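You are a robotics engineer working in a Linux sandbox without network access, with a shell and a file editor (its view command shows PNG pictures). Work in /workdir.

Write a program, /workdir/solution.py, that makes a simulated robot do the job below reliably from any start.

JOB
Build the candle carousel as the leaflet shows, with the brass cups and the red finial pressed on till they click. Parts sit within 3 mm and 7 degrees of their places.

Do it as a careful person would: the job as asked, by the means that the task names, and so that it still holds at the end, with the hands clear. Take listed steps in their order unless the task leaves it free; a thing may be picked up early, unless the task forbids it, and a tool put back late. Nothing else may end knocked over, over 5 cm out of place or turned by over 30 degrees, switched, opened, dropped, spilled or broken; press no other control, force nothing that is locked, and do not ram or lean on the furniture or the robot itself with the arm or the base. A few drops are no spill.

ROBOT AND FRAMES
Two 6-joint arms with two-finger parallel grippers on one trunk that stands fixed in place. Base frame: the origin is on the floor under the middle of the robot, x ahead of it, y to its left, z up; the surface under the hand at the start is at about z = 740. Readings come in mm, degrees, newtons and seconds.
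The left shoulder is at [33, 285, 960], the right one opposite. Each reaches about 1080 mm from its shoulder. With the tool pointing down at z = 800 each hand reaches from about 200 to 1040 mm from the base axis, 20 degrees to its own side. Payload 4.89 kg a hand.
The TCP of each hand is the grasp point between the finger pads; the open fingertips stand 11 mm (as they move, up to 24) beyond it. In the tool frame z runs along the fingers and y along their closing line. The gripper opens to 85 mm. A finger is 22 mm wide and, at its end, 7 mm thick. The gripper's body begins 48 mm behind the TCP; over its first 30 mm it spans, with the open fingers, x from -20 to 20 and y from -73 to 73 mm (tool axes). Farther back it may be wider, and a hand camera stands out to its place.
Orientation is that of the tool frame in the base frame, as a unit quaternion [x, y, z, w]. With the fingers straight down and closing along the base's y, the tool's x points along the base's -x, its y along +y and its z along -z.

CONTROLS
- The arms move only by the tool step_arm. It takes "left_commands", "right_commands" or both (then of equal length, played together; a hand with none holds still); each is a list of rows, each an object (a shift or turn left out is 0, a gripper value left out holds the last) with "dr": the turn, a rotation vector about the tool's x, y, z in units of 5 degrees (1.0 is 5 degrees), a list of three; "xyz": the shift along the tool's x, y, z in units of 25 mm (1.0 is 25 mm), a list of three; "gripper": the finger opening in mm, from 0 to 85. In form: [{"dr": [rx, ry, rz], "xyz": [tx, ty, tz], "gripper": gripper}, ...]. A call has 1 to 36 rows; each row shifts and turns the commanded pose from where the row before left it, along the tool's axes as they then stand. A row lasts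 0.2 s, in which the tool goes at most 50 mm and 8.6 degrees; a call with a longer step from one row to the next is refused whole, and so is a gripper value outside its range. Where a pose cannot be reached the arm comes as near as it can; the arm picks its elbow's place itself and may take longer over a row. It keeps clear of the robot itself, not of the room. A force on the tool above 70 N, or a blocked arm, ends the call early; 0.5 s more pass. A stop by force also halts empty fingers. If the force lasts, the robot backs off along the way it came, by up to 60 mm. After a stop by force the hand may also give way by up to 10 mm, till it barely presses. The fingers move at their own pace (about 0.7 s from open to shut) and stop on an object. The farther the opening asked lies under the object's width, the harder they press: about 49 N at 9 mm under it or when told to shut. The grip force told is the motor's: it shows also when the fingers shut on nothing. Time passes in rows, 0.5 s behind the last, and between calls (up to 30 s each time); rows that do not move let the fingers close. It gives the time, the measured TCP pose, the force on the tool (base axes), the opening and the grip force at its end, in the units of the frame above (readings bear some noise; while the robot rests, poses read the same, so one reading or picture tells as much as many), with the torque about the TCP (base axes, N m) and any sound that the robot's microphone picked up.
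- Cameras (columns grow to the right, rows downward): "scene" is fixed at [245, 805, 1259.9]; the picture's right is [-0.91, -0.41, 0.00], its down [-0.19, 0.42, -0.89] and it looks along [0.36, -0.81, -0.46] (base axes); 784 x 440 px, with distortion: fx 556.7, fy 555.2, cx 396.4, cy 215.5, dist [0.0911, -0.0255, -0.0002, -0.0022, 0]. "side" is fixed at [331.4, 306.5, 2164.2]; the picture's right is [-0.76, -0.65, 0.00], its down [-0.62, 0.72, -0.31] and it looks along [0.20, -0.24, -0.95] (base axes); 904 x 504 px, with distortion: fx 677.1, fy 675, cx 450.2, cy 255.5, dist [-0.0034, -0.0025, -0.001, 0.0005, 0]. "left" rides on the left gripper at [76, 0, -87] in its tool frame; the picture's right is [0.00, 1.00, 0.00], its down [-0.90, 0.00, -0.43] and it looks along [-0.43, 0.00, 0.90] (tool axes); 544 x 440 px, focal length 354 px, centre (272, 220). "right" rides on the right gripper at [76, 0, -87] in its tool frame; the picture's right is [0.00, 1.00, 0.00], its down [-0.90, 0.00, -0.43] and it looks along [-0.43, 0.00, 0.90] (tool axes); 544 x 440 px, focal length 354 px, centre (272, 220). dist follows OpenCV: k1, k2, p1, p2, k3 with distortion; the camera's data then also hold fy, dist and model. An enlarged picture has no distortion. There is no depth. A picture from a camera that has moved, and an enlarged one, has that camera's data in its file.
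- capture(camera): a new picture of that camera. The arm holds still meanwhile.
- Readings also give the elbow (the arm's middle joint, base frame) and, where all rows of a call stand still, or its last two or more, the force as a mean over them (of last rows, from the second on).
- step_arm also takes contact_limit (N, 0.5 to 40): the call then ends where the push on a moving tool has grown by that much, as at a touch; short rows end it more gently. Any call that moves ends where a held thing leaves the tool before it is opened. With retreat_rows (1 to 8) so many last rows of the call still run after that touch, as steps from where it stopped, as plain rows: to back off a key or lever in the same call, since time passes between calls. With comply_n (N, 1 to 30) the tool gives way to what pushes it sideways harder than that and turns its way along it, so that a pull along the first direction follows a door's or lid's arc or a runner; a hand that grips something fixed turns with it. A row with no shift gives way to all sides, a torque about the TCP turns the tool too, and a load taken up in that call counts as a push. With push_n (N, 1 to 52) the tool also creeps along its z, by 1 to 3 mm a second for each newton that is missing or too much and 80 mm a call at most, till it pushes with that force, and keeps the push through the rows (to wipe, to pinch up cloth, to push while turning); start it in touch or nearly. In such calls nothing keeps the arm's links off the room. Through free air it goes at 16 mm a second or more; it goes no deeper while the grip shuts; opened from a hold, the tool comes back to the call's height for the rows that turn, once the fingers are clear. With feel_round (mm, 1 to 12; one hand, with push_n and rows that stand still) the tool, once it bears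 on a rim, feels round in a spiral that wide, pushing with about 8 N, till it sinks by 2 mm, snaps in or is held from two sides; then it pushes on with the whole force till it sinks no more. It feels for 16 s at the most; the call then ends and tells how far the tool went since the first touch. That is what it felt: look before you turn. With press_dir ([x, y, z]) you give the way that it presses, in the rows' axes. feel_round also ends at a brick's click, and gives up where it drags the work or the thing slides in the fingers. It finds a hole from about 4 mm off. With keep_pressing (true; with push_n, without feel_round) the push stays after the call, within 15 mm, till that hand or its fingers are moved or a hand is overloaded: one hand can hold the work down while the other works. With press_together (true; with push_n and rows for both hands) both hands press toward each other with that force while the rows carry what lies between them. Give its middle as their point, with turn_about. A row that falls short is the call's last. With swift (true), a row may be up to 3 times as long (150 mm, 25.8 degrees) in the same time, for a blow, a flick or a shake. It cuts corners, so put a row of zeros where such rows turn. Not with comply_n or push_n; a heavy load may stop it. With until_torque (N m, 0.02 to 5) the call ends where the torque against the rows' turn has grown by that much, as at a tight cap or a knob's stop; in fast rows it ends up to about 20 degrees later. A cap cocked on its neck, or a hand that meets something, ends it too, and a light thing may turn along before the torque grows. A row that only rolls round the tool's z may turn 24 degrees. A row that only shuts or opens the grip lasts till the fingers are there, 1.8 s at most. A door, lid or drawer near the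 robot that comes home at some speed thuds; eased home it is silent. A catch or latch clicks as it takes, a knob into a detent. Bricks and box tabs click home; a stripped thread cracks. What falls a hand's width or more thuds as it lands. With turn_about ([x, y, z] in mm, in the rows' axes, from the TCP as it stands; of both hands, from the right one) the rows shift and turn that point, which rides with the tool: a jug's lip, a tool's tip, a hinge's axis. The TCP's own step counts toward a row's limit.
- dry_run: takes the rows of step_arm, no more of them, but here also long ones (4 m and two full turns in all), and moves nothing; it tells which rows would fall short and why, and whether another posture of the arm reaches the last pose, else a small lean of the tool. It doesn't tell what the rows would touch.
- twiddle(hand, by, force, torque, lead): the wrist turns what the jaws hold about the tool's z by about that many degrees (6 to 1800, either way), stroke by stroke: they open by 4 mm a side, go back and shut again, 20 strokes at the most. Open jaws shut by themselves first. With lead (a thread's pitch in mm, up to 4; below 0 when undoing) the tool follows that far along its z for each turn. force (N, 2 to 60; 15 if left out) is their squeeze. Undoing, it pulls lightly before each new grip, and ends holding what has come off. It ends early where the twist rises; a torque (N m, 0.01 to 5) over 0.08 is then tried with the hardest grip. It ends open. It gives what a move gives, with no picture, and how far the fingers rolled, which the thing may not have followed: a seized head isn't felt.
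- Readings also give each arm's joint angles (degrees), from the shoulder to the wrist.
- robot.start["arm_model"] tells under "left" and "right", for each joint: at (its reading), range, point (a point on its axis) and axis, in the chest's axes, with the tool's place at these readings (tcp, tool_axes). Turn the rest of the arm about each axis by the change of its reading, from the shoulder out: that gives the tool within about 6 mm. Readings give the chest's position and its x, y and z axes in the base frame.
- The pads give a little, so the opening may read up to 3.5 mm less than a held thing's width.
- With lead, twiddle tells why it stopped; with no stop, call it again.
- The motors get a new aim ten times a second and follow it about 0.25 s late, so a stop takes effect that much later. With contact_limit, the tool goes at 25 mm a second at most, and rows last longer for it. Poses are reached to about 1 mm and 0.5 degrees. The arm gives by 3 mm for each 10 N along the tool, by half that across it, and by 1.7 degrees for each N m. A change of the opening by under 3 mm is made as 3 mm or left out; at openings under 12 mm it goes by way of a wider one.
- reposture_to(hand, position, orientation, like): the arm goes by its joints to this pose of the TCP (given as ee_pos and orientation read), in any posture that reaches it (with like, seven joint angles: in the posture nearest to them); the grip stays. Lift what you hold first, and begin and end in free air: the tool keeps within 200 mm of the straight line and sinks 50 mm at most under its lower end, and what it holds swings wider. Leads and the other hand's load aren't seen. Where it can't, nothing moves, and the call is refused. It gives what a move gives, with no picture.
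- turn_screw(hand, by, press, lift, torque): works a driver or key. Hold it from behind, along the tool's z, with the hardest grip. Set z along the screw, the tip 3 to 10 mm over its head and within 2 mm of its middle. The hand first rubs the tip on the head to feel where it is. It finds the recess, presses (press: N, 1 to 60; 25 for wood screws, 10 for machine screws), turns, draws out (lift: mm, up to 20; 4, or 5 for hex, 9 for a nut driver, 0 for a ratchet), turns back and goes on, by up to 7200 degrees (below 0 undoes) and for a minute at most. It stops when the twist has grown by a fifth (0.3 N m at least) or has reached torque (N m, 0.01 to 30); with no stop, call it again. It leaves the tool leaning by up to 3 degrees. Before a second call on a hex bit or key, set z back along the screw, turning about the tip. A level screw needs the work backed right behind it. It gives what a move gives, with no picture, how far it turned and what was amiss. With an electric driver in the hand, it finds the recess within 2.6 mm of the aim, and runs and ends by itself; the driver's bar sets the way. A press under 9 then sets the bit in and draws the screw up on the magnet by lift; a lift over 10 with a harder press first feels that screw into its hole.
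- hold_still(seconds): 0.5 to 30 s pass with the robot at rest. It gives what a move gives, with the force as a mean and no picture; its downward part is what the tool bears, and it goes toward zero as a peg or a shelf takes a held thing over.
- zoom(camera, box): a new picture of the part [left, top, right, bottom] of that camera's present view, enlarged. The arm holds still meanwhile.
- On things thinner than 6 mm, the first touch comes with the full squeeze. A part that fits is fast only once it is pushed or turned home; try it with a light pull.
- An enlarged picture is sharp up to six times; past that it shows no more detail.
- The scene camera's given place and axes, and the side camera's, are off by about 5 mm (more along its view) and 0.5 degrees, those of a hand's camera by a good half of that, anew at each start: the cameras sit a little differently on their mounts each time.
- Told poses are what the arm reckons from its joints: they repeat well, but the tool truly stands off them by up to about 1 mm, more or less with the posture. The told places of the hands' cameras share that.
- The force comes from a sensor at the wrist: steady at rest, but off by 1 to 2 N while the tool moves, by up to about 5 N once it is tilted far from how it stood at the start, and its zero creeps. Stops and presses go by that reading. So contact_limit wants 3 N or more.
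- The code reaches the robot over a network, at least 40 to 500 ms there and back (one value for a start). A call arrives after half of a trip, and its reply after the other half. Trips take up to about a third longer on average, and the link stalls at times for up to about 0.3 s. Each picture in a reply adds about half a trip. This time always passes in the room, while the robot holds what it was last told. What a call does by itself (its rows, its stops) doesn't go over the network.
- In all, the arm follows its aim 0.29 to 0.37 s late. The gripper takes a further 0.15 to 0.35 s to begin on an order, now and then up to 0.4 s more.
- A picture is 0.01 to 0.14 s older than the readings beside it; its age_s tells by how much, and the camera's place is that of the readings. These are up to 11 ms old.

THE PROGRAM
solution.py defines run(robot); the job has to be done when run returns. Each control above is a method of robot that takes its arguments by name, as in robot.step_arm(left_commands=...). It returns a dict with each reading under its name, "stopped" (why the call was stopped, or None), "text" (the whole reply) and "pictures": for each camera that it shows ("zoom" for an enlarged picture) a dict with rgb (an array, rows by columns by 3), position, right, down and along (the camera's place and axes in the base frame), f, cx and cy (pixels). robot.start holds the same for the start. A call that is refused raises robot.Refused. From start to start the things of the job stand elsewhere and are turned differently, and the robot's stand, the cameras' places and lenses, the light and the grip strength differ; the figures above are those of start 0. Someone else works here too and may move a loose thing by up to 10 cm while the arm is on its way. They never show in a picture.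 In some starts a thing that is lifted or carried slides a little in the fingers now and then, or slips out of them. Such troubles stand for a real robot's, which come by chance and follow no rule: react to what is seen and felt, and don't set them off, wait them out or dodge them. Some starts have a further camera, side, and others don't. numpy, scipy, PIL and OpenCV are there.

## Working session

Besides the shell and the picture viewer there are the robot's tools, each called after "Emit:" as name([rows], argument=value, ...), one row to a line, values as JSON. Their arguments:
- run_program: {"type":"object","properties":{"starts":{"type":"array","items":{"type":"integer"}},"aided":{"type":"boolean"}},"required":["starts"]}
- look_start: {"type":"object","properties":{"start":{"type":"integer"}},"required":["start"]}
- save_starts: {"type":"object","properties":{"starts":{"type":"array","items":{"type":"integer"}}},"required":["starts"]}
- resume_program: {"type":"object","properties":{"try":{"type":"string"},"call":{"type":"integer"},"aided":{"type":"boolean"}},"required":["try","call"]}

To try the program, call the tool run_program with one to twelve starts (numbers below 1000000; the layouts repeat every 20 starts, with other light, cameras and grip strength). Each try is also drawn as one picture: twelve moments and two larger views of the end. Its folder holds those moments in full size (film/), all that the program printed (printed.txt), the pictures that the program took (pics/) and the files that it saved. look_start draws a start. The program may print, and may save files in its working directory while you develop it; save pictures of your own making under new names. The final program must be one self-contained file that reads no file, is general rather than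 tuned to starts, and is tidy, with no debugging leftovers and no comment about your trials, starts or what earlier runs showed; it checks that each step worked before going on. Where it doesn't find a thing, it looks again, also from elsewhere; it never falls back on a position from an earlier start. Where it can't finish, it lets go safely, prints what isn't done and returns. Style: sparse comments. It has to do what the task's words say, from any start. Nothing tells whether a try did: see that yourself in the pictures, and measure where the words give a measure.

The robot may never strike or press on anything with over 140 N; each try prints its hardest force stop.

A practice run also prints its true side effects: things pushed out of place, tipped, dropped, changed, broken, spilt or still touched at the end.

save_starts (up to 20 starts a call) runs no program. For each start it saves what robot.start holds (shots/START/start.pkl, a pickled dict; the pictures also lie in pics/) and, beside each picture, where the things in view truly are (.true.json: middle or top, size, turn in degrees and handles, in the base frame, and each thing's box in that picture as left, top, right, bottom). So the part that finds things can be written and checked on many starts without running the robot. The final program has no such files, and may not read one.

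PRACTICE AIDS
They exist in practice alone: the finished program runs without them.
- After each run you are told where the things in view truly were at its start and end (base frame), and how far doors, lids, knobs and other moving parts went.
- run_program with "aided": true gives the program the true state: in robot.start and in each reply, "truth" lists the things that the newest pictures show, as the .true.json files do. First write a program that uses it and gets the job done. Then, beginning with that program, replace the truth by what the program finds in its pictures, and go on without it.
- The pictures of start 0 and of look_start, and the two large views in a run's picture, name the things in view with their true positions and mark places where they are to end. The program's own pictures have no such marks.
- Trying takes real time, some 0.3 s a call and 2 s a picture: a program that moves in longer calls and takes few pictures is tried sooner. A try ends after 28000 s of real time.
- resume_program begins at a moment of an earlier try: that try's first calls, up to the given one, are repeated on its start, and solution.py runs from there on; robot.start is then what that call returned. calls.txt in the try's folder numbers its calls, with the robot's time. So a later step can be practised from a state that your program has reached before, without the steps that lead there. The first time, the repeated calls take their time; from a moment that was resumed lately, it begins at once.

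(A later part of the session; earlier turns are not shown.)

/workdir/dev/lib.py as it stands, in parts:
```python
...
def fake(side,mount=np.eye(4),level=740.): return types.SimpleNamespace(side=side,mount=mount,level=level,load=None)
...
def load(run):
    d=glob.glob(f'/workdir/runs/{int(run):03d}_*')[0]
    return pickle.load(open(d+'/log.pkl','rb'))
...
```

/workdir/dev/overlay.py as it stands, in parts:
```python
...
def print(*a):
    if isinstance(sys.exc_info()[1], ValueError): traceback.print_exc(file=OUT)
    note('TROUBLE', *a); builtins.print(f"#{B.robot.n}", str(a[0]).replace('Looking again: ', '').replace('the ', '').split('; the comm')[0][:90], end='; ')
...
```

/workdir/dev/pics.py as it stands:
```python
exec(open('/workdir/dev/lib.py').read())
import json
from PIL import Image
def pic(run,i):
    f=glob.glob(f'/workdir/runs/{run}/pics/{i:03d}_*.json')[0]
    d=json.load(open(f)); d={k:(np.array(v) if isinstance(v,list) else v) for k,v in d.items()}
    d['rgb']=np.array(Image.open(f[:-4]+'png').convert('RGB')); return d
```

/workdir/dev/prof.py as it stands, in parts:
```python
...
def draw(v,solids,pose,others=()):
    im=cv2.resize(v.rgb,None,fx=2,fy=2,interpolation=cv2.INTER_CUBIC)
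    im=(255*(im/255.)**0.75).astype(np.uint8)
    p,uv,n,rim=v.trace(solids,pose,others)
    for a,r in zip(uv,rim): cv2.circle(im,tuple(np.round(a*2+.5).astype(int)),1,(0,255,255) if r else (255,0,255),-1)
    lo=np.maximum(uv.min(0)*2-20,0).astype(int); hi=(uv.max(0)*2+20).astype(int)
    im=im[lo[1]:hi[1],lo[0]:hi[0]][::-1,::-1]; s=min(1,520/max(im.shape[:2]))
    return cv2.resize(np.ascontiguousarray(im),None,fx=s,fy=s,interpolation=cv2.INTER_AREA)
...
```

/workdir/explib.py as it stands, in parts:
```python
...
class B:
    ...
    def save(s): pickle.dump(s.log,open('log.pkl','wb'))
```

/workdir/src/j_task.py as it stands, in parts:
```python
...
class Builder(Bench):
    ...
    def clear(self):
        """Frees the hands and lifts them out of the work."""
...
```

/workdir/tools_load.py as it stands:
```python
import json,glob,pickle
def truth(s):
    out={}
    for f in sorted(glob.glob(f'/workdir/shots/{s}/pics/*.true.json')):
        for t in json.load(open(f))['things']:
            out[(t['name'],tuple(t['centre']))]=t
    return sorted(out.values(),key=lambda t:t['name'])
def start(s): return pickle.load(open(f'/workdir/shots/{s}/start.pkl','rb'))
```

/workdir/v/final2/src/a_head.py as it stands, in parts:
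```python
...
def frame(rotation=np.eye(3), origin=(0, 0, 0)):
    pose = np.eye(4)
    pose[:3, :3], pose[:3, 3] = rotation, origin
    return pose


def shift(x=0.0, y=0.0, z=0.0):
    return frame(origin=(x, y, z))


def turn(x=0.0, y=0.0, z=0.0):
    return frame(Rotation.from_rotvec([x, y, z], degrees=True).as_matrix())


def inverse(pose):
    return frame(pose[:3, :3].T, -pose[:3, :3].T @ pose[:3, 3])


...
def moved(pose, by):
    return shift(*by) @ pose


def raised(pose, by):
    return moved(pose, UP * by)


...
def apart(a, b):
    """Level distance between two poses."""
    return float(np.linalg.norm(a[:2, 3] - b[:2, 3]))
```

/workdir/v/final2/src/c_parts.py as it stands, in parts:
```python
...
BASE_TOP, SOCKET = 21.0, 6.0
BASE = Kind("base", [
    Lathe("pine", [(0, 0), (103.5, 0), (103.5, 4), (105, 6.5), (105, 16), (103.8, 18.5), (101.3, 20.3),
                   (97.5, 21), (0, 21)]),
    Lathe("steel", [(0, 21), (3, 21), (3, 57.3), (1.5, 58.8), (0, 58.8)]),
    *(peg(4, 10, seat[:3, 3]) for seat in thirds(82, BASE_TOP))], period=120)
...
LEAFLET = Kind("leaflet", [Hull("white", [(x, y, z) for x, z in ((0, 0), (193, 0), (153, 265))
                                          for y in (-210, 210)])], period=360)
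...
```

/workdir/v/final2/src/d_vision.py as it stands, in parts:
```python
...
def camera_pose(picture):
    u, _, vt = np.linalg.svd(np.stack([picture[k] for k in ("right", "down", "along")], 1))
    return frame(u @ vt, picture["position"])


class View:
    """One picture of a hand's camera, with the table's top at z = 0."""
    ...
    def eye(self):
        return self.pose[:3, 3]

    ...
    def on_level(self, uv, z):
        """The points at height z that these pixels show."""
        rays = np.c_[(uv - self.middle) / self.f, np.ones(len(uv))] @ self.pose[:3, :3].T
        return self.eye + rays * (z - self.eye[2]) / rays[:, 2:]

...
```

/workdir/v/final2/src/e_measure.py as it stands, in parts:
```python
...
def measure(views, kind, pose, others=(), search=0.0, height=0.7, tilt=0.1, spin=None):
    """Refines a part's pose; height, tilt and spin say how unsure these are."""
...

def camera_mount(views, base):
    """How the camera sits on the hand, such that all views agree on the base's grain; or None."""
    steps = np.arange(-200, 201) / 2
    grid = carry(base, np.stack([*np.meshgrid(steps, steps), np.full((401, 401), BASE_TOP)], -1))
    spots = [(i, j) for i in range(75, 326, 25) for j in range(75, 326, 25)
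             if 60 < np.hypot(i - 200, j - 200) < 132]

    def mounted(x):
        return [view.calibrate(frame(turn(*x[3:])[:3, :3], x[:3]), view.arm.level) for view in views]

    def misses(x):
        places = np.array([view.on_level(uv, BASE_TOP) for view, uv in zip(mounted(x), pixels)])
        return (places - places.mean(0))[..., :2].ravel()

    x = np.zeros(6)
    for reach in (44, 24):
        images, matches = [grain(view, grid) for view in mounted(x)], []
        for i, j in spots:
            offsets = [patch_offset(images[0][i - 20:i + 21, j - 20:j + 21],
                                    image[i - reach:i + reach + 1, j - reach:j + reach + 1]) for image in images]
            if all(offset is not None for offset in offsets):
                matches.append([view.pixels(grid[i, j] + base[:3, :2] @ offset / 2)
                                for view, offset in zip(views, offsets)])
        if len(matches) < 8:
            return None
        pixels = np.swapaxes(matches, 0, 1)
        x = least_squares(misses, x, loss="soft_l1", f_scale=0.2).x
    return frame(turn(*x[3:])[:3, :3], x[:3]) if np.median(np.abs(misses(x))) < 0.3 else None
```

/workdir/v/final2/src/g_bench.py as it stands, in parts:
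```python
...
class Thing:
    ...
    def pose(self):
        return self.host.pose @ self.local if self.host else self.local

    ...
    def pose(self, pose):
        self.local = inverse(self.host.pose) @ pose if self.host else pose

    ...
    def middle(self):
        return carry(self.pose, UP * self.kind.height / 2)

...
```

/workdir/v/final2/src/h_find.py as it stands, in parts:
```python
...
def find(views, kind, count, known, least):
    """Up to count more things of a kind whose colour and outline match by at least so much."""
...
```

```bash
cd /workdir; cat src/h_find.py; cat src/g_bench.py | head -5; grep -n "def look" -A22 src/f_arm.py; sed -n 1,60p src/c_parts.py; ls runs/031_start16239/pics | grep zoom.png | head -20 | tr '\n' ' '
```

```text
# ---------------------------------------------------------------- finding

CELL, CORNER, CELLS = 4.0, np.array([140.0, -520.0]), (240, 355)
TOPS = {BASE: BASE_TOP, BLOCK: 22.0, TURNTABLE: 8.0}


def probes(kind, stance):
    """Points that should show a kind's colour, and points round them that should not."""
    if kind is LEAFLET:
        ys = np.linspace(-200, 200, 12)
        beside = [(x, y, 0) for x in (5, 15, 25) for y in (-245, -225, 225, 245)]
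        return (np.array([(5 + 0.58 * z, y, z) for y in ys for z in (3, 12, 45)]),
                np.array([(-10, y, 0) for y in ys] + beside))
    solid = kind.solids[0]
    skin = np.random.default_rng(0).permutation(solid.surface(solid.radius / 10))
    points, normals = carry(stance, skin[:, :3]), skin[:, 3:] @ stance[:3, :3].T
    count, margin = 24 + int(solid.radius / 3), min(8 + solid.radius / 4, 25)
    return ((points - 2.5 * normals)[normals[:, 2] > -0.5][:count],
            (points + margin * unit(normals * [1, 1, 0]))[np.abs(normals[:, 2]) < 0.8][:count * 2 // 3])


def colour_maps(views, kind, known):
    """Layers for each view: where it shows the kind's colour, and where nothing known accounts for that."""
    colour, maps = kind.solids[0].colour, {}
    alike = [([solid for solid in thing.kind.solids
               if thing.kind is LEAFLET or COLOURS.get(solid.colour) is COLOURS[colour]], thing.pose)
             for thing in known]
    for view in views:
        free = view.unmasked([view.gripper, *alike])
        if colour == "pine":
            free *= 1 - np.maximum(view.coloured("red"), view.coloured("green"))
        maps[view] = np.dstack([view.coloured(colour) * free, free])
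    return maps


def colour_peaks(maps, kind, poses, area, count):
    """The places in the area at which one of the poses suits the colour best, each after its score."""
    left, top, width, height = cv2.boundingRect(np.uint8(area > 0))
    if not width:
        return
    corner, probed = CORNER + CELL * np.array([left, top]), [probes(kind, pose) for pose in poses]
    margin = int(max(np.abs(points[:, :2]).max() for pair in probed for points in pair) / CELL) + 1

    @lru_cache
    def layer(z):
        """The views laid over one another on a level plane, in half cells."""
        x, y = corner - margin * CELL
        plane, size = [[CELL / 2, 0, x], [0, CELL / 2, y], [0, 0, z], [0, 0, 1]], np.add([width, height], 2 * margin)
        return sum(cv2.warpPerspective(image, view.projection @ plane, 2 * size,
                                       flags=cv2.INTER_LINEAR | cv2.WARP_INVERSE_MAP) for view, image in maps.items())

    def share(points):
        """For each cell, the share of the points that show the colour if set down there."""
        steps = np.round(points / [CELL / 2, CELL / 2, 3]).astype(int) + [2 * margin, 2 * margin, 0]
        sums = sum(layer(3 * z)[y:y + 2 * height:2, x:x + 2 * width:2] for x, y, z in steps)
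        return sums[..., 0] / (sums[..., 1] + 0.25 * len(points))

    scores = np.array([share(inner) - 0.5 * share(outer) for inner, outer in probed])
    best, which = scores.max(0) * area[top:top + height, left:left + width], scores.argmax(0)
    for _ in range(count):
        row, column = np.unravel_index(best.argmax(), best.shape)
        yield best[row, column], moved(poses[which[row, column]], [*(corner + CELL * np.array([column, row])), 0])
        cv2.circle(best, (int(column), int(row)), int((min(kind.solids[0].radius, 80) / 2 + 10) / CELL), 0, -1)


def cells_under(points):
    area = np.zeros(CELLS[::-1], np.float32)
    return cv2.fillConvexPoly(area, cv2.convexHull(np.int32((points[:, :2] - CORNER) / CELL + 0.5)), 1)


def stances(kind, known):
    """Sets of poses, one for each way that a thing may rest, each with how likely it is in each cell."""
    table = cells_under(np.array(list(product((600 * (kind is LEAFLET), FARTHEST), (-2000, 2000)))))
    for base in (thing for thing in known if kind.host and thing.kind is BASE):
        offsets = CORNER + CELL * np.indices(CELLS).T - base.pose[:2, 3]
        table *= 1 - np.minimum(np.sum(offsets ** 2, 2) / 1200 ** 2, 0.6)
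    yaws = range(0, 180, 15) if kind.period == 180 else [0]
    yield [turn(z=yaw) @ shift(z=SOCKET * (kind is CANDLE)) for yaw in yaws], table
    if kind.lies:
        yield [kind.resting(kind.lies[0], yaw) for yaw in range(0, 360, 20)], table * (1 if kind is FINIAL else 0.85)
    for thing in (thing for thing in known if kind.host and thing.kind in TOPS):
        level = thing.pose[2, 3] + TOPS[thing.kind]
        area = 0.8 * cells_under(carry(thing.pose, thing.kind.solids[0].corners))
        yield [shift(z=level + up) for up in range(0, 200 if thing.kind is BASE else 1, 10)], area
        if kind.lies:
            yield [kind.resting(kind.lies[0], yaw, level) for yaw in range(0, 360, 20)], area


def examine(views, kind, pose, others):
    """The pose fitted to the views that show it best, and how well their edges bear it out."""
    shown = {view: len(view.trace(kind.solids, pose, others)[0]) for view in views}
    views = [view for view in sorted(views, key=shown.get, reverse=True)[:3] if shown[view] > 6]
    if not views:
        return pose, 0.0
    if pose[2, 2] < 0.8:
        return measure_lying(views, kind, pose, others, search=4 + kind.radius / 8)
    shape = kind.core if kind.period in (45, 120) else kind
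    pose, fit = measure(views, shape, pose, others, search=4 + shape.radius / 8, height=2,
                        spin=1 if kind is LEAFLET else 8)
    if shape is not kind:
        pose, fit = measure(views, kind, best_turn(views, kind, pose, others), others, height=2)
    return pose, fit.support


def clash(thing, other):
    """Whether the thing would stand in the other one."""
    if thing.kind is other.kind is LEAFLET:
        return apart(thing.pose, other.pose) < 400
    core = thing.kind.solids[0]
    middle = carry(thing.pose, core.centre)
    if other.kind in (LEAFLET, BASE, TURNTABLE):
        return hidden(middle[None], middle + 300 * UP, [(other.kind.solids[:1], other.pose)])[0]
    least = max(18, 0.7 * core.radius) if other.kind is thing.kind else 18 * (other.kind is not BLOCK)
    return np.linalg.norm(carry(other.pose, other.kind.solids[0].centre) - middle) < least


def find(views, kind, count, known, least):
    """Up to count more things of a kind whose colour and outline match by at least so much."""
    maps, others = colour_maps(views, kind, known), [(thing.kind.solids, thing.pose) for thing in known]
    peaks = [peak for poses, area in stances(kind, known) for peak in colour_peaks(maps, kind, poses, area, count + 5)]
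    matches, found = [], []
    for colour, pose in sorted(peaks, key=lambda peak: -peak[0]):
        if 0.9 * colour < (found[-1][0] if len(found) == count else least):
            break
        if not any(clash(Thing(kind, pose), other) for other in known):
            pose, support = examine(views, kind, pose, others)
            matches.append((support * colour, Thing(kind, pose)))
        found = []
        for score, thing in sorted(matches, key=lambda match: -match[0]):
            taken = known + [other for _, other in found]
            if score > least and len(found) < count and not any(clash(thing, other) for other in taken):
                found.append((score, thing))
    return [thing for _, thing in found]
# ---------------------------------------------------------------- the bench

ROOMY, LINK_RADIUS, WRIST_MARGIN = 25.0, 75.0, 7.0


219:    def look(self, centre=None, size=None):
220-        """A picture; enlarged, if given a point and the size in mm to show round it."""
221-        if centre is None:
222-            picture = self.robot.capture(camera=self.side)["pictures"][self.side]
223-        else:
224-            x, y, depth = carry(inverse(self.tool @ CAMERA_ON_TOOL @ self.mount), centre)
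225-            full = np.array([WIDTH, HEIGHT])
226-            half = full / 2 * np.clip(size * FOCAL / depth / HEIGHT, 1 / 6, 1)
227-            middle = np.clip(full / 2 + np.array([x, y]) * FOCAL / depth, half, full - half)
228-            frame_box = np.r_[middle - half, middle + half].tolist()
229-            picture = self.robot.zoom(camera=self.side, box=frame_box)["pictures"]["zoom"]
230-        view = View(picture, self, self.gap)
231-        self.looks += 1
232-        self.rebase((view.tool - self.tool)[:3, 3] / self.looks)
233-        return view
234-
235-    def rebase(self, change):
236-        self.bias, self.aim = self.bias + change, moved(self.aim, change)
237-
238-    def relevel(self, rise):
239-        self.level += rise
240-        self.rebase(-rise * UP)
# ---------------------------------------------------------------- the kit and the hand

def peg(radius, height, at):
    return Lathe("pine", [(0, 0), (radius, 0), (radius, height - 1), (radius - 1, height), (0, height)], at)


def thirds(radius, z):
    return [turn(z=120 * k) @ shift(radius, 0, z) for k in range(3)]


def blade(angle):
    corners = [(x, side * y, z) for x, y in ((14, 3), (74, 16.2), (85, 9))
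               for side in (-1, 1) for z in (-1, 1)]
    return Hull("pine", carry(turn(z=angle) @ shift(z=9) @ turn(x=24), corners))


@dataclass(eq=False)
class Kind:
    """period: the turn after which it looks the same, 0 if it is round.
    tips: the fingertips' height over its foot for a grip from the top.
    lies, waists: the tilts at which it rests on its side, and where to grip it then.
    host, seats, lead: what takes it, where, and how far it slides on.
    """
    name: str
    solids: list
    period: float = 0
    tips: float = 0
    lies: tuple = ()
    waists: tuple = ()
    host: object = None
    seats: list = ()
    lead: float = 0
    clicks: bool = False

    @cached_property
    def cloud(self):
        return np.concatenate([solid.surface(3.0)[:, :3] for solid in self.solids])

    @cached_property
    def marks(self):
        """The solids off its axis, which show how it is turned."""
        return [solid for solid in self.solids if np.hypot(*solid.centre[:2]) > 10]

    @cached_property
    def core(self):
        return Kind(self.name, [solid for solid in self.solids if solid not in self.marks])

    @cached_property
    def height(self):
        return self.cloud[:, 2].max()

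    @cached_property
    def radius(self):
        return np.hypot(*self.cloud[:, :2].T).max()

    def resting(self, tilt, yaw=0.0, level=0.0):
        """Its pose when it rests at that tilt, with its middle over the origin."""
        pose = turn(z=yaw) @ turn(y=tilt) @ shift(z=-self.height / 2)
        return raised(pose, level - carry(pose, self.cloud)[:, 2].min())

025_zoom.png 056_zoom.png 085_zoom.png 113_zoom.png 140_zoom.png 167_zoom.png 194_zoom.png 217_zoom.png 219_zoom.png 221_zoom.png 227_zoom.png 253_zoom.png 279_zoom.png 288_zoom.png 293_zoom.png 295_zoom.png 298_zoom.png 300_zoom.png 302_zoom.png 306_zoom.png 
```

```bash
cd /workdir; cat mosaic.py; cat > dev/t_16239.py <<'EOF'
exec(open('/workdir/dev/pics.py').read())
run='031_start16239'
zs=sorted(int(f.split('/')[-1][:3]) for f in glob.glob(f'/workdir/runs/{run}/pics/*_zoom.png') if len(f.split('/')[-1])==12)[:12]
print(zs)
true=shift(571,67,0)@turn(z=-91+90)
ims=[]
for i in zs:
    v=View(pic(run,i),fake('right'),85)
    ims.append(draw(v,[(BASE.solids,true)],gamma=1))
    print(i,v.rgb.shape,v.eye)
ims=[cv2.resize(i,(400,400)) for i in ims]
Image.fromarray(np.vstack([np.hstack(ims[k:k+4]) for k in (0,4,8)])).save('/workdir/tmp_16239.png')
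EOF
python3 dev/t_16239.py
```

```text
import pickle, sys, numpy as np, cv2
from PIL import Image
def mosaic(ims,cols,out,scale=1.0,names=None):
    ims=[cv2.resize(np.ascontiguousarray(i),None,fx=scale,fy=scale,interpolation=cv2.INTER_AREA) for i in ims]
    H=max(i.shape[0] for i in ims);W=max(i.shape[1] for i in ims)
    rows=(len(ims)+cols-1)//cols
    M=np.zeros((H*rows,W*cols,3),np.uint8)
    for k,i in enumerate(ims):
        i=i.copy()
        if names: cv2.putText(i,str(names[k]),(3,14),0,0.45,(0,255,255),1)
        M[k//cols*H:k//cols*H+i.shape[0],k%cols*W:k%cols*W+i.shape[1]]=i
    Image.fromarray(M).save(out)
[25, 56, 85, 113, 140, 167, 194, 217, 219, 221, 227, 253]
25 (440, 544, 3) [465.4  -1.9 289.5]
56 (440, 544, 3) [466.6  -1.1 290.2]
85 (440, 544, 3) [465.   -0.5 288.2]
113 (440, 544, 3) [465.8  -1.3 290.8]
140 (440, 544, 3) [465.8  -0.6 287.5]
167 (440, 544, 3) [465.6  -1.1 290.6]
194 (440, 544, 3) [467.1  -0.6 288.2]
217 (440, 544, 3) [640.8 188.1 315.4]
219 (440, 544, 3) [440.4 122.9 315.6]
221 (440, 544, 3) [540.6 -63.4 315.6]
227 (440, 544, 3) [462.4  -3.7 290.3]
253 (440, 544, 3) [464.1  -3.9 290.5]
```

View /workdir/tmp_16239.png

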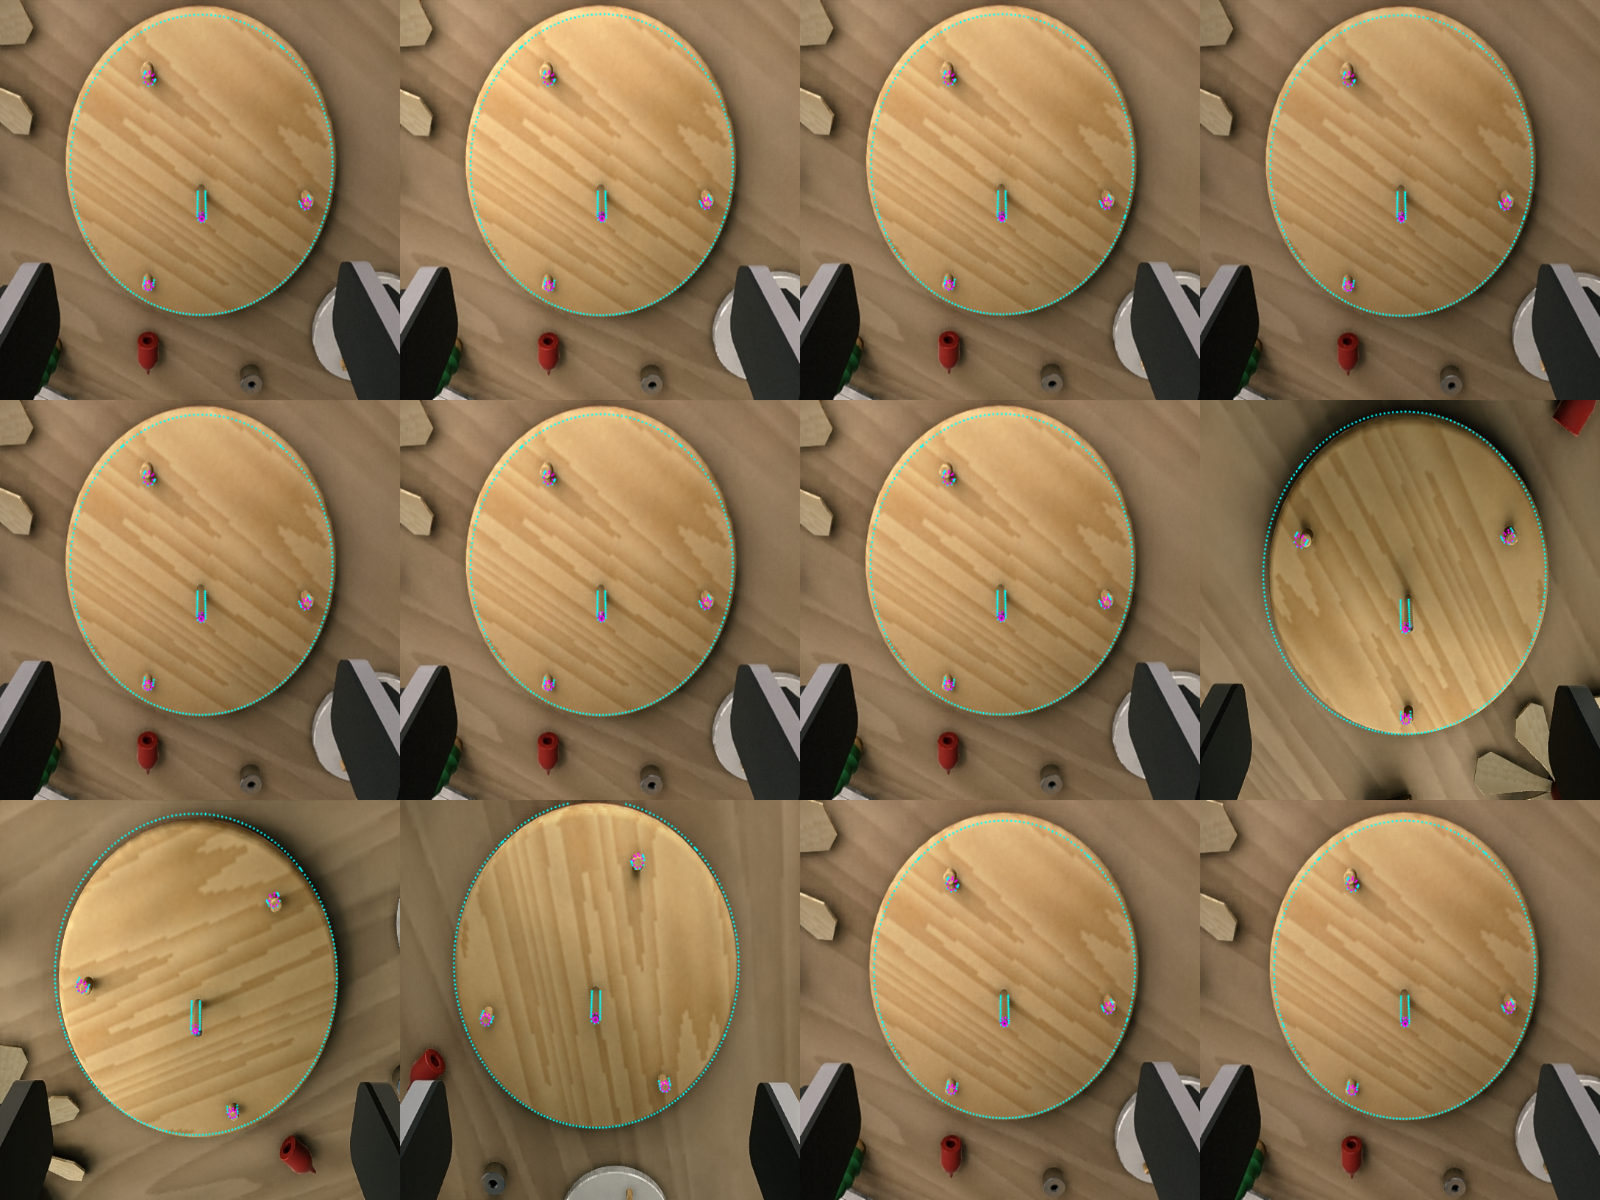

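```bash
cd /workdir; nproc; cat > dev/t_cal.py <<'EOF'
exec(open('/workdir/dev/pics.py').read())
import os
from multiprocessing import Pool
cv2.setNumThreads(1)
def listing(run):
    out=[]
    for f in glob.glob(f'/workdir/runs/{run}/pics/*.json'):
        n,c=os.path.basename(f)[:-5].split('_',1)
        if int(n)>0: out.append((int(n),c))
    return sorted(out)
def one(run):
    L=listing(run)
    k=next(i for i,(n,c) in enumerate(L) if c=='zoom')
    views=[View(pic(run,n),fake(c),85) for n,c in L[:k]]
    known=find(views,LEAFLET,2,[],0.15)
    base=find(views,BASE,1,known,0.15)[0]
    v=View(pic(run,L[k][0]),fake('right'),85)
    res=[measure([v],BASE,raised(base.pose,up),[(t.kind.solids,t.pose) for t in known],search=20,height=5) for up in (0,-15,-10,-5,5,10,15)]
    return run,base.pose[:3,3],[(round(f.support,2),round(p[2,3],1)) for p,f in res]
if __name__=='__main__':
    runs=sorted(os.path.basename(d) for d in glob.glob('/workdir/runs/0[23][0-9]_*') if os.path.basename(d)[:3] in ('023','024','029','030','031'))
    with Pool(4) as p:
        for r,b,res in p.imap(one,runs): print(r,b,' '.join(f'{s:.2f}/{z:+.0f}' for s,z in res))
EOF
python3 dev/t_cal.py; python3 - <<'EOF'
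exec(open('/workdir/dev/lib.py').read())
ms={}
for f in sorted(glob.glob('/workdir/runs/*/log.pkl')):
    try: L=pickle.load(open(f,'rb'))
    except Exception as e: continue
    for d in L:
        if isinstance(d,dict) and 'mount' in d and not np.allclose(d['mount'],np.eye(4)):
            from scipy.spatial.transform import Rotation as R
            ms[f.split('/')[-2].split('_')[1],d['side']]=np.r_[d['mount'][:3,3],R.from_matrix(d['mount'][:3,:3]).as_rotvec(degrees=True),d['level']-740]
A=np.array(list(ms.values())); print(len(A),'mean',A.mean(0),'sd',A.std(0),'max',np.abs(A).max(0),sep='\n')
EOF
```

```text
2
023_start200 [523.64  62.45  -1.41] 0.88/+1 0.34/-12 0.42/-7 0.88/+1 0.88/+1 0.87/+2 0.46/+9
023_start221 [600.94 -70.89   1.18] 0.89/+3 0.34/-6 0.40/-3 0.89/+3 0.89/+3 0.89/+3 0.43/+10
023_start242 [603.34 -45.63  -0.37] 0.89/+1 0.40/-6 0.89/+1 0.89/+1 0.89/+1 0.45/+6 0.48/+6
023_start263 [598.6   23.79   1.07] 0.89/+3 0.38/-5 0.39/-3 0.89/+3 0.89/+3 0.51/+5 0.44/+11
024_start1304 [663.25   3.34  -1.36] 0.91/-1 0.40/-10 0.62/-3 0.91/-1 0.91/-1 0.47/+6 0.43/+8
024_start2725 [639.75  72.03   0.03] 0.90/-1 0.44/-7 0.90/-1 0.90/-1 0.44/+4 0.42/+10 0.45/+6
024_start3146 [575.53  15.38  -1.33] 0.91/+2 0.37/-7 0.40/-5 0.91/+2 0.91/+2 0.91/+2 0.44/+10
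024_start4567 [594.62 -28.62   2.67] 0.91/+6 0.37/-5 0.38/-2 0.45/+0 0.91/+6 0.91/+6 0.46/+14
029_start5008 [600.16 -82.38   0.02] 0.92/-1 0.42/-7 0.92/-1 0.92/-1 0.92/-1 0.45/+7 0.42/+6
029_start6029 [541.43 120.86  -1.11] 0.88/-7 0.87/-7 0.88/-7 0.88/-7 0.41/+0 0.39/+3 0.33/+4
029_start7050 [692.9   76.26  -1.72] 0.91/-1 0.36/-11 0.44/-7 0.91/-1 0.91/-1 0.45/+4 0.45/+8
029_start8071 [578.88 210.41  -1.33] 0.90/+1 0.38/-8 0.39/-4 0.90/+1 0.90/+1 0.90/+1 0.38/+9
030_start10113 [644.57  21.63   2.63] 0.92/+2 0.42/-5 0.91/+1 0.92/+2 0.92/+2 0.46/+10 0.34/+13
030_start11134 [596.54  68.     1.95] 0.90/-2 0.90/-2 0.90/-2 0.90/-2 0.44/+4 0.47/+3 0.36/+12
030_start12155 [656.    73.34  -5.72] 0.92/+6 0.29/-9 0.33/-3 0.36/-1 0.92/+6 0.92/+6 0.92/+6
030_start9092 [486.09  49.21  -1.12] 0.91/+1 0.40/-7 0.48/-5 0.91/+1 0.91/+1 0.46/+8 0.44/+9
031_start13176 [590.02  67.08   5.13] 0.89/+8 0.38/-1 0.90/+7 0.90/+8 0.90/+8 0.43/+15 0.42/+19
031_start14197 [616.68  61.48   2.83] 0.46/+1 0.91/-8 0.92/-8 0.91/-8 0.43/+2 0.40/+3 0.29/+12
031_start15218 [745.3   18.19  -4.43] 0.92/-6 0.39/-14 0.92/-6 0.92/-6 0.92/-6 0.49/+2 0.47/+1
031_start16239 [574.4   68.28  -2.71] 0.42/+1 0.29/-10 0.30/-9 0.39/-2 0.44/+1 0.90/+7 0.91/+7<stdin>:10: RuntimeWarning: Mean of empty slice.
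numpy/_core/_methods.py:144: RuntimeWarning: invalid value encountered in scalar divide
  ret = ret.dtype.type(ret / rcount)
numpy/_core/_methods.py:222: RuntimeWarning: Degrees of freedom <= 0 for slice
  ret = _var(a, axis=axis, dtype=dtype, out=out, ddof=ddof,
numpy/_core/_methods.py:180: RuntimeWarning: invalid value encountered in divide
  arrmean = um.true_divide(arrmean, div, out=arrmean,
numpy/_core/_methods.py:214: RuntimeWarning: invalid value encountered in scalar divide
  ret = ret.dtype.type(ret / rcount)
Traceback (most recent call last):
  File "<stdin>", line 10, in <module>
ValueError: zero-size array to reduction operation maximum which has no identity
```

```bash
cd /workdir; cat dev/overlay.py | head -70; python3 - <<'EOF'
import glob,pickle
fs=sorted(glob.glob('/workdir/runs/*/log.pkl')); print(len(fs),fs[-3:])
L=pickle.load(open(fs[-5],'rb')); print(type(L), len(L)); 
x=L[0] if isinstance(L,list) else L
print(type(x), list(x.keys()) if isinstance(x,dict) else [type(a) for a in x])
EOF
```

```text
# ================================================================ development overlay
import sys, pickle, time, traceback, builtins
np.set_printoptions(suppress=True, precision=2, linewidth=200)
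NAMES={'carousel base':BASE,'steel bearing':BEARING,'white turntable':TURNTABLE,'wooden fir tree':TREE,'brass candle cup':CUP,'small red candle':CANDLE,'turned column':COLUMN,'fan wheel':FAN,'red finial':FINIAL,'candle block':BLOCK,'clear dome':DOME,'clock head':CLOCK,'carousel leaflet':LEAFLET}
LOG={'views':[],'notes':[],'truth':[]}
OUT=open('log.txt','w'); LAST={}
def say(*a): builtins.print(*a,file=OUT,flush=True)
def note(*a): say(f"#{B.robot.n}", *a)
def print(*a):
    if isinstance(sys.exc_info()[1], ValueError): traceback.print_exc(file=OUT)
    note('TROUBLE', *a); builtins.print(f"#{B.robot.n}", str(a[0]).replace('Looking again: ', '').replace('the ', '').split('; the comm')[0][:90], end='; ')
class Spy:
    def __init__(self, robot):
        self.robot, self.start, self.Refused, self.n, self.truth = robot, robot.start, robot.Refused, 0, list(robot.start.get('truth', []))
        LOG['truth'].append((0, self.truth))
    def __getattr__(self, name):
        def call(**kw):
            self.n += 1
            r = getattr(self.robot, name)(**kw)
            if r.get('truth'): self.truth = r['truth']; LOG['truth'].append((self.n, r['truth']))
            if name == 'step_arm':
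                side = 'left' if 'left_commands' in kw else 'right'
                opts = {k: v for k, v in kw.items() if 'commands' not in k}
                extra = {k: v for k, v in r.items() if k not in ('text', 'pictures', 'truth', 'stopped', 'time_s') and not k.startswith(('left', 'right', 'chest', 'stopped'))}
                say(f"  #{self.n} t={r['time_s']} {side[0]} {len(kw[side + '_commands'])}r", opts or '', r[side + '_ee_pos'], 'F', r.get(side + '_mean force', r[side + '_force']), 'g', r[side + '_finger_gap'], r[side + '_finger_force'], (r['stopped'] or '').replace('the force on the tool changed by as much as was asked','TOUCH').split('; the commanded pose now')[0], extra or '')
            elif r.get('heard'): say(f"  #{self.n} heard", r['heard'])
            return r
        return call
def wrap_method(cls, name):
    def deco(f):
        old = getattr(cls, name) if cls else globals()[name]
        new = lambda *a, **k: f(old, *a, **k)
        setattr(cls, name, new) if cls else globals().__setitem__(name, new)
    return deco
@wrap_method(Arm, 'look')
def _(old, self, *a, **k):
    v = old(self, *a, **k)
    LOG['views'].append(dict(n=self.robot.n, side=self.side, gap=v.gap, picture=v.picture, mount=self.mount, level=self.level,
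        things=[(t.kind.name, t.pose, bool(t.host)) for t in B.things], load=self.load and (self.load.kind.name, self.held)))
    if not a: LOG['views'][-1]['tag'] = 'survey'
    LAST['view'] = v
    return v
def nearest_truth(kind, pose):
    ts = [t for t in B.robot.truth if NAMES.get(t['name']) is kind]
    if not ts: return ''
    c = carry(pose, UP * {CANDLE: 35}.get(kind, kind.height / 2))
    t = min(ts, key=lambda t: np.linalg.norm(np.array(t['centre']) - [0, 0, 740] - c))
    return f"| true-est {(np.array(t['centre']) - [0, 0, 740] - c).round(1)} tilt {t['tilt']}"
@wrap_method(None, 'fit_body')
def _(old, *a, **k):
    LAST['fit'] = fit = old(*a, **k); LAST.setdefault('fits', []).append(fit); return fit
@wrap_method(Builder, 'inspect')
def _(old, self, arm, thing, *a, **k):
    try: return old(self, arm, thing, *a, **k)
    finally:
        fit = LAST['fit']
        note(f"inspect {thing.kind.name} at {thing.pose[:3,3].round(1)} x={fit.x.round(1)} s={fit.support:.2f} n={fit.count}", nearest_truth(thing.kind, thing.pose))
@wrap_method(Builder, 'check_hold')
def _(old, self, arm):
    LAST['fits'] = []; slid = None
    try: slid = old(self, arm); return slid
    finally:
        fit = max(LAST['fits'], key=lambda f: f.support)
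        note(f"hold {arm.load.kind.name}{' SLID' * bool(slid)} x={fit.x.round(1)} s={fit.support:.2f}/{len(LAST['fits'])} held={arm.held[:3,3].round(1)} {angle_between(-arm.held[:3,2], UP):.0f}", nearest_truth(arm.load.kind, LAST['view'].tool @ arm.held))
@wrap_method(Builder, 'calibrate')
def _(old, self, arm):
    r = old(self, arm)
    note(f"calibrated {arm.side} level={arm.level:.2f} mount={arm.mount[:3,3]} {rotation_vector(arm.mount)} s={LAST['fit'].support:.2f}"); return r
10 ['/workdir/runs/026_start3146/log.pkl', '/workdir/runs/027_start3146/log.pkl', '/workdir/runs/028_start3146/log.pkl']
<class 'dict'> 3
<class 'dict'> ['views', 'notes', 'truth']
```

```bash
cd /workdir; grep -h "calibrated" runs/*/log.txt | sed 's/.*calibrated //' | sort -u | python3 -c "
import sys,re,numpy as np
np.set_printoptions(suppress=True,precision=2)
A=[]
for l in sys.stdin:
    n=[float(x) for x in re.findall(r'-?\d+\.\d*',l)]
    if len(n)==8: A.append(n)
A=np.array(A); print(len(A)); print('mean',A.mean(0)); print('sd',A.std(0)); print('min',A.min(0)); print('max',A.max(0))
"
cat > dev/t_cal2.py <<'EOF'
exec(open('/workdir/dev/t_cal.py').read().split("def one")[0])
def calib_views(run):
    """first-look view and the six views, for both arms, of the last attempts"""
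    calls=[l.split() for l in open(f'/workdir/runs/{run}/calls.txt')]
    L=listing(run); groups=[]; cur=[]
    for n,c in L:
        if c=='zoom': cur.append(n)
        else:
            if cur: groups.append(cur)
            cur=[]
    if cur: groups.append(cur)
    return groups[:3]
if __name__=='__main__':
    for run in ('031_start16239','031_start15218','030_start9092','029_start6029','031_start13176','030_start12155'):
        print(run,[g[:16] for g in calib_views(run)])
EOF
python3 dev/t_cal2.py; ls runs/031_start16239/pics | grep zoom.png | sort -n | sed -n 12,32p | tr '\n' ' '
```

```text
114
mean [662.46   0.1    0.14   0.5    0.     0.02   0.02   0.87]
sd [227.08   1.76   1.85   2.98   0.19   0.21   0.2    0.03]
min [-1.54 -3.85 -5.01 -6.41 -0.38 -0.71 -0.47  0.76]
max [742.16   5.44   5.13   7.41   0.64   0.57   0.5    0.92]
031_start16239 [[25], [56], [85]]
031_start15218 [[25, 35, 38, 41, 45, 48, 53, 62, 64, 67, 71, 74], [104, 106, 111, 115, 120, 124, 130, 131, 135, 152, 155, 157, 161, 165, 166, 168]]
030_start9092 [[25, 34, 36, 39, 43, 46, 48, 52, 61, 63, 66, 70, 72, 75, 78, 80]]
029_start6029 [[25, 36, 38, 41, 45, 48, 50, 54, 64, 66, 69, 73, 75, 78, 81, 83]]
031_start13176 [[26, 36, 39, 42, 46, 49, 51, 55, 64, 66, 69, 73, 75, 78, 81, 83], [141, 143, 145, 150, 154, 158, 162, 163, 167, 175, 177, 179, 183, 187, 188, 189]]
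030_start12155 [[26, 36, 39, 42, 46, 49, 51, 55, 64, 66, 69, 73, 75, 78, 81, 83], [119, 121, 123, 128, 132, 136, 140, 141, 145, 162, 164, 166, 171, 174, 175, 177], [229, 231, 234, 237, 239, 241, 245, 247, 249, 253, 258, 262, 265, 266, 267, 271]]
253_zoom.png 279_zoom.png 288_zoom.png 293_zoom.png 295_zoom.png 298_zoom.png 300_zoom.png 302_zoom.png 306_zoom.png 313_zoom.png 315_zoom.png 317_zoom.png 320_zoom.png 322_zoom.png 325_zoom.png 327_zoom.png 329_zoom.png 333_zoom.png 336_zoom.png 337_zoom.png 339_zoom.png 
```

```bash
cd /workdir; cat > dev/t_cal3.py <<'EOF'
exec(open('/workdir/dev/t_cal.py').read().split("def one")[0])
SETS=[('031_start16239',279,[288,293,295,298,300,302],(571,67,-91)),('031_start15218',25,[35,38,41,45,48,53],(745,20,-90)),
      ('030_start9092',25,[34,36,39,43,46,48],(485,49,-170)),('030_start9092',52,[61,63,66,70,72,75],(485,49,-170)),
      ('031_start13176',26,[36,39,42,46,49,51],(595,70,-90)),('031_start13176',55,[64,66,69,73,75,78],(595,70,-90)),
      ('030_start12155',26,[36,39,42,46,49,51],(657,74,-87)),('030_start12155',55,[64,66,69,73,75,78],(657,74,-87))]
def retold(p,M,E):
    T=camera_pose(p)@M@inverse(E); q=dict(p)
    q['position'],q['right'],q['down'],q['along']=T[:3,3],T[:3,0],T[:3,1],T[:3,2]; return q
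def one(k):
    run,first,six,(x,y,yaw)=SETS[k]; rng=np.random.default_rng(k)
    true=shift(x,y,0)@turn(z=yaw+90)
    P=[pic(run,i) for i in six]; F=pic(run,first)
    M=camera_mount([View(p,fake('r'),85) for p in P],true)
    if M is None: return [f'{run} no mount']
    out=[f'{run} mount {M[:3,3]}']
    for trial in range(8):
        e=rng.normal(size=6)*[3,3,0,.35,.35,.35]; e[2]=(-13,13,-10,10,-10,10,-7,7)[trial]
        E=frame(turn(*e[3:])[:3,:3],e[:3])
        v=View(retold(F,M,E),fake('r'),85); start=moved(true,rng.normal(size=3)*[4,4,3])
        old=measure([v],BASE,start,[],search=20,height=5)[1].support
        pose,fit=max((measure([v],BASE,raised(start,up),[],search=20,height=5) for up in range(-18,19,6)),key=lambda t:t[1].support)
        pose=raised(pose,-pose[2,3])
        views=[View(retold(p,M,E),fake('r'),85) for p in P]
        m=camera_mount(views,pose)
        p2,f2=measure(views,BASE,pose,[],search=8,height=0.01)
        out.append(f'  {e[:3].round(0)} old {old:.2f} new {fit.support:.2f} off {apart(pose,true):.1f} '+('NONE' if m is None else f'err {np.linalg.norm((m-E)[:3,3]):.2f}')+f' s {f2.support:.2f}')
    return out
if __name__=='__main__':
    with Pool(2) as p:
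        for o in p.imap(one,range(len(SETS))): print('\n'.join(o))
EOF
time python3 dev/t_cal3.py
```

```text
031_start16239 mount [1.89 2.33 8.37]
  [  0.  -0. -13.] old 0.46 new 0.90 off 6.3 err 0.28 s 0.83
  [-4. -2. 13.] old 0.44 new 0.90 off 8.8 err 0.30 s 0.80
  [  1.   3. -10.] old 0.66 new 0.88 off 4.0 err 0.04 s 0.81
  [-3. -1. 10.] old 0.62 new 0.90 off 5.8 err 0.28 s 0.81
  [ -2.  -0. -10.] old 0.47 new 0.89 off 8.7 err 0.23 s 0.83
  [-1.  4. 10.] old 0.88 new 0.88 off 5.3 err 0.12 s 0.81
  [-4.  1. -7.] old 0.40 new 0.90 off 7.4 err 0.25 s 0.82
  [-1.  1.  7.] old 0.87 new 0.87 off 1.3 err 0.15 s 0.82
031_start15218 no mount
030_start9092 mount [-0.74 -2.3   1.33]
  [  1.  -2. -13.] old 0.38 new 0.80 off 5.2 err 0.05 s 0.86
  [-2.  3. 13.] old 0.49 new 0.91 off 9.4 err 0.09 s 0.87
  [  0.  -3. -10.] old 0.32 new 0.92 off 7.0 err 0.18 s 0.85
  [-5. -5. 10.] old 0.92 new 0.92 off 4.6 NONE s 0.13
  [ -1.   3. -10.] old 0.43 new 0.90 off 1.1 err 0.02 s 0.86
  [ 3. -1. 10.] old 0.89 new 0.89 off 8.7 err 0.18 s 0.86
  [ 0.  3. -7.] old 0.47 new 0.92 off 0.6 err 0.03 s 0.86
  [-0.  2.  7.] old 0.46 new 0.89 off 8.8 err 0.09 s 0.87
030_start9092 mount [-1.41  2.41  0.07]
  [  6.  -8. -13.] old 0.36 new 0.92 off 11.9 NONE s 0.15
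  [10.  1. 13.] old 0.39 new 0.92 off 11.2 NONE s 0.25
  [  3.  -1. -10.] old 0.35 new 0.92 off 7.9 err 0.09 s 0.88
  [-1. -1. 10.] old 0.61 new 0.92 off 6.0 err 0.15 s 0.88
  [ -8.   3. -10.] old 0.61 new 0.91 off 8.3 NONE s 0.17
  [-0.  4. 10.] old 0.60 new 0.92 off 8.6 err 0.06 s 0.88
  [-1. -2. -7.] old 0.53 new 0.91 off 0.7 err 0.11 s 0.88
  [ 2. -6.  7.] old 0.93 new 0.93 off 5.4 NONE s 0.13
031_start13176 mount [ 1.91 -1.46  8.7 ]
  [ -2.  -1. -13.] old 0.39 new 0.89 off 7.9 err 0.09 s 0.78
  [ 1.  1. 13.] old 0.46 new 0.92 off 6.9 err 0.09 s 0.80
  [ -1.  -3. -10.] old 0.45 new 0.91 off 4.4 err 0.01 s 0.79
  [-3.  2. 10.] old 0.46 new 0.92 off 8.1 err 0.14 s 0.79
  [  3.  -3. -10.] old 0.45 new 0.90 off 7.4 err 0.08 s 0.79
  [-2. -1. 10.] old 0.88 new 0.89 off 2.6 err 0.06 s 0.79
  [ 0.  2. -7.] old 0.52 new 0.90 off 2.3 err 0.02 s 0.79
  [ 1. -0.  7.] old 0.90 new 0.90 off 6.5 err 0.04 s 0.80
031_start13176 mount [ 3.23 -0.91  7.02]
  [ -2.  -4. -13.] old 0.33 new 0.90 off 9.1 err 0.08 s 0.88
  [ 5.  1. 13.] old 0.52 new 0.84 off 11.5 NONE s 0.25
  [ -2.  -1. -10.] old 0.58 new 0.91 off 6.3 err 0.08 s 0.88
  [-1. -3. 10.] old 0.47 new 0.91 off 5.1 err 0.11 s 0.89
  [ -3.  -4. -10.] old 0.41 new 0.87 off 5.3 err 0.01 s 0.89
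  [ 0.  0. 10.] old 0.64 new 0.92 off 6.0 err 0.10 s 0.88
  [-1. -3. -7.] old 0.54 new 0.79 off 6.3 err 0.14 s 0.88
  [-0.  4.  7.] old 0.91 new 0.92 off 7.4 err 0.12 s 0.88
030_start12155 mount [-0.08 -4.23  4.08]
  [  3.   5. -13.] old 0.43 new 0.93 off 6.8 err 2.77 s 0.50
  [ 2.  1. 13.] old 0.40 new 0.92 off 7.9 err 0.05 s 0.85
  [ -0.   4. -10.] old 0.37 new 0.91 off 1.7 err 0.12 s 0.85
  [-3.  4. 10.] old 0.39 new 0.93 off 6.7 err 0.04 s 0.85
  [ -1.  -2. -10.] old 0.45 new 0.92 off 6.6 err 0.35 s 0.84
  [ 5. -0. 10.] old 0.46 new 0.92 off 5.1 err 0.07 s 0.85
  [-5. -5. -7.] old 0.44 new 0.92 off 9.4 NONE s 0.40
  [ 4. -4.  7.] old 0.91 new 0.91 off 6.9 err 0.08 s 0.85
030_start12155 mount [-2.06 -0.66 -4.51]
  [  0.   1. -13.] old 0.45 new 0.91 off 3.0 err 0.11 s 0.86
  [-2.  1. 13.] old 0.40 new 0.90 off 7.9 err 0.25 s 0.86
  [ -6.  -4. -10.] old 0.90 new 0.90 off 10.8 NONE s 0.31
  [-2. -0. 10.] old 0.61 new 0.90 off 7.6 err 0.14 s 0.86
  [ -0.   3. -10.] old 0.34 new 0.91 off 1.5 err 0.11 s 0.86
  [-5.  3. 10.] old 0.70 new 0.88 off 8.0 err 0.09 s 0.86
  [-1.  2. -7.] old 0.52 new 0.92 off 3.2 err 0.14 s 0.86
  [-4. -2.  7.] old 0.91 new 0.91 off 1.2 err 0.14 s 0.86
real	0m25.327s
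user	0m43.546s
sys	0m1.338s
```

```bash
cd /workdir; cat > dev/t_cal4.py <<'EOF'
exec(open('/workdir/dev/t_cal.py').read().split("def one")[0])
src=open('/workdir/src/e_measure.py').read()
src=src[src.index('def camera_mount'):].replace("        if len(matches) < 8:","        STAT.append(len(matches))\n        if len(matches) < 8:").replace("    return frame(turn(*x[3:])[:3, :3], x[:3]) if","    STAT.append(round(float(np.median(np.abs(misses(x)))),2))\n    return frame(turn(*x[3:])[:3, :3], x[:3]) if")
STAT=[]; exec(src)
def sets(run):
    """runs of zooms: a first look, then six views"""
    Z=[n for n,c in listing(run) if c=='zoom'][:60]; out=[]; i=0
    while i+6<len(Z) and len(out)<3:
        e=[pic(run,n)['position'][2] for n in Z[i:i+7]]
        if 1000<e[0]<1060 and 1090<e[1]<1160 and 960<e[2]<1030 and Z[i+1]-Z[i]<14: out.append(Z[i:i+7]); i+=7
        else: i+=1
    return out
def one(run):
    out=[]
    for Z in sets(run):
        F=View(pic(run,Z[0]),fake('r'),85); c=F.on_level(F.middle[None],BASE_TOP)[0]*[1,1,0]
        pose,fit=max((measure([F],BASE.core,shift(*c)@shift(z=up),[],search=30,height=5) for up in range(-18,19,6)),key=lambda t:t[1].support)
        pose=raised(pose,-pose[2,3])
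        STAT.clear(); m=camera_mount([View(pic(run,n),fake('r'),85) for n in Z[1:]],pose)
        out.append((Z,pose,m,list(STAT)))
    return run,out
if __name__=='__main__':
    runs=sorted(os.path.basename(d) for d in glob.glob('/workdir/runs/0[23][0-9]_*') if os.path.basename(d)[:3] in ('023','024','029','030','031'))
    A=[]
    with Pool(2) as p:
        for r,o in p.imap(one,runs):
            print(r,' | '.join(f"{Z[0]} {s} {'NONE' if m is None else m[:3,3].round(0)}" for Z,_,m,s in o)); A+=[(r,*x) for x in o]
    pickle.dump(A,open('/workdir/dev/calsets.pkl','wb'))
EOF
time python3 dev/t_cal4.py
```

```text
023_start200 26 [65, 63, 0.23] [-3. -1.  2.] | 53 [64, 62, 0.06] [1. 1. 4.]
023_start221 23 [66, 62, 0.14] [ 1. -3.  2.] | 53 [60, 63, 0.09] [ 0. -2.  0.]
023_start242 25 [62, 60, 0.15] [-0. -1.  0.] | 53 [62, 60, 0.07] [-2.  0. -1.]
023_start263 25 [62, 62, 0.11] [-0. -2.  3.] | 54 [62, 56, 0.07] [ 4.  2. -0.]
024_start1304 23 [63, 60, 0.1] [ 3. -1. -0.] | 51 [61, 62, 0.06] [-0. -4. -0.]
024_start2725 25 [63, 63, 0.13] [ 0. -0. -2.] | 53 [63, 61, 0.1] [-1.  1.  1.]
024_start3146 26 [60, 57, 0.14] [ 0. -1.  3.] | 54 [61, 60, 0.08] [-2. -0. -0.]
024_start4567 25 [63, 61, 0.14] [-0.  0.  5.] | 53 [64, 61, 0.11] [2. 1. 1.]
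029_start5008 25 [56, 2] NONE | 89 [66, 63, 0.1] [-1. -3. -0.] | 119 [65, 64, 0.05] [ 2.  0. -5.]
029_start6029 25 [63, 63, 0.11] [ 1.  7. -7.] | 54 [63, 60, 0.09] [-0. -0.  1.]
029_start7050 23 [44, 33, 0.26] [-1.  2.  2.] | 84 [63, 57, 0.25] [-2.  3.  6.]
029_start8071 26 [63, 61, 0.23] [-1.  0.  2.]
030_start10113 24 [64, 59, 0.11] [ 2. -2.  3.] | 54 [63, 59, 0.11] [ 2.  2. -0.]
030_start11134 26 [61, 64, 0.1] [ 0. -1. -3.] | 53 [62, 59, 0.12] [ 0. -1.  4.]
030_start12155 26 [49, 60, 0.07] [-0. -4.  4.] | 55 [66, 59, 0.12] [-2. -1. -4.]
030_start9092 25 [62, 63, 0.17] [-1. -2.  1.] | 52 [64, 61, 0.11] [-1.  2. -0.]
031_start13176 26 [63, 61, 0.13] [ 2. -1.  9.] | 55 [64, 64, 0.07] [ 3. -1.  7.]
031_start14197 24 [46, 42, 0.17] [ 1.  1. -6.] | 88 [64, 63, 0.14] [ 1.  1. -6.] | 118 [63, 62, 0.11] [ 0. -0.  6.]
031_start15218 25 [66, 43, 0.32] NONE
031_start16239 279 [58, 62, 0.18] [2. 2. 9.] | 306 [63, 62, 0.07] [ 0.  2. -3.]
real	0m45.316s
user	1m23.758s
sys	0m3.426s
```

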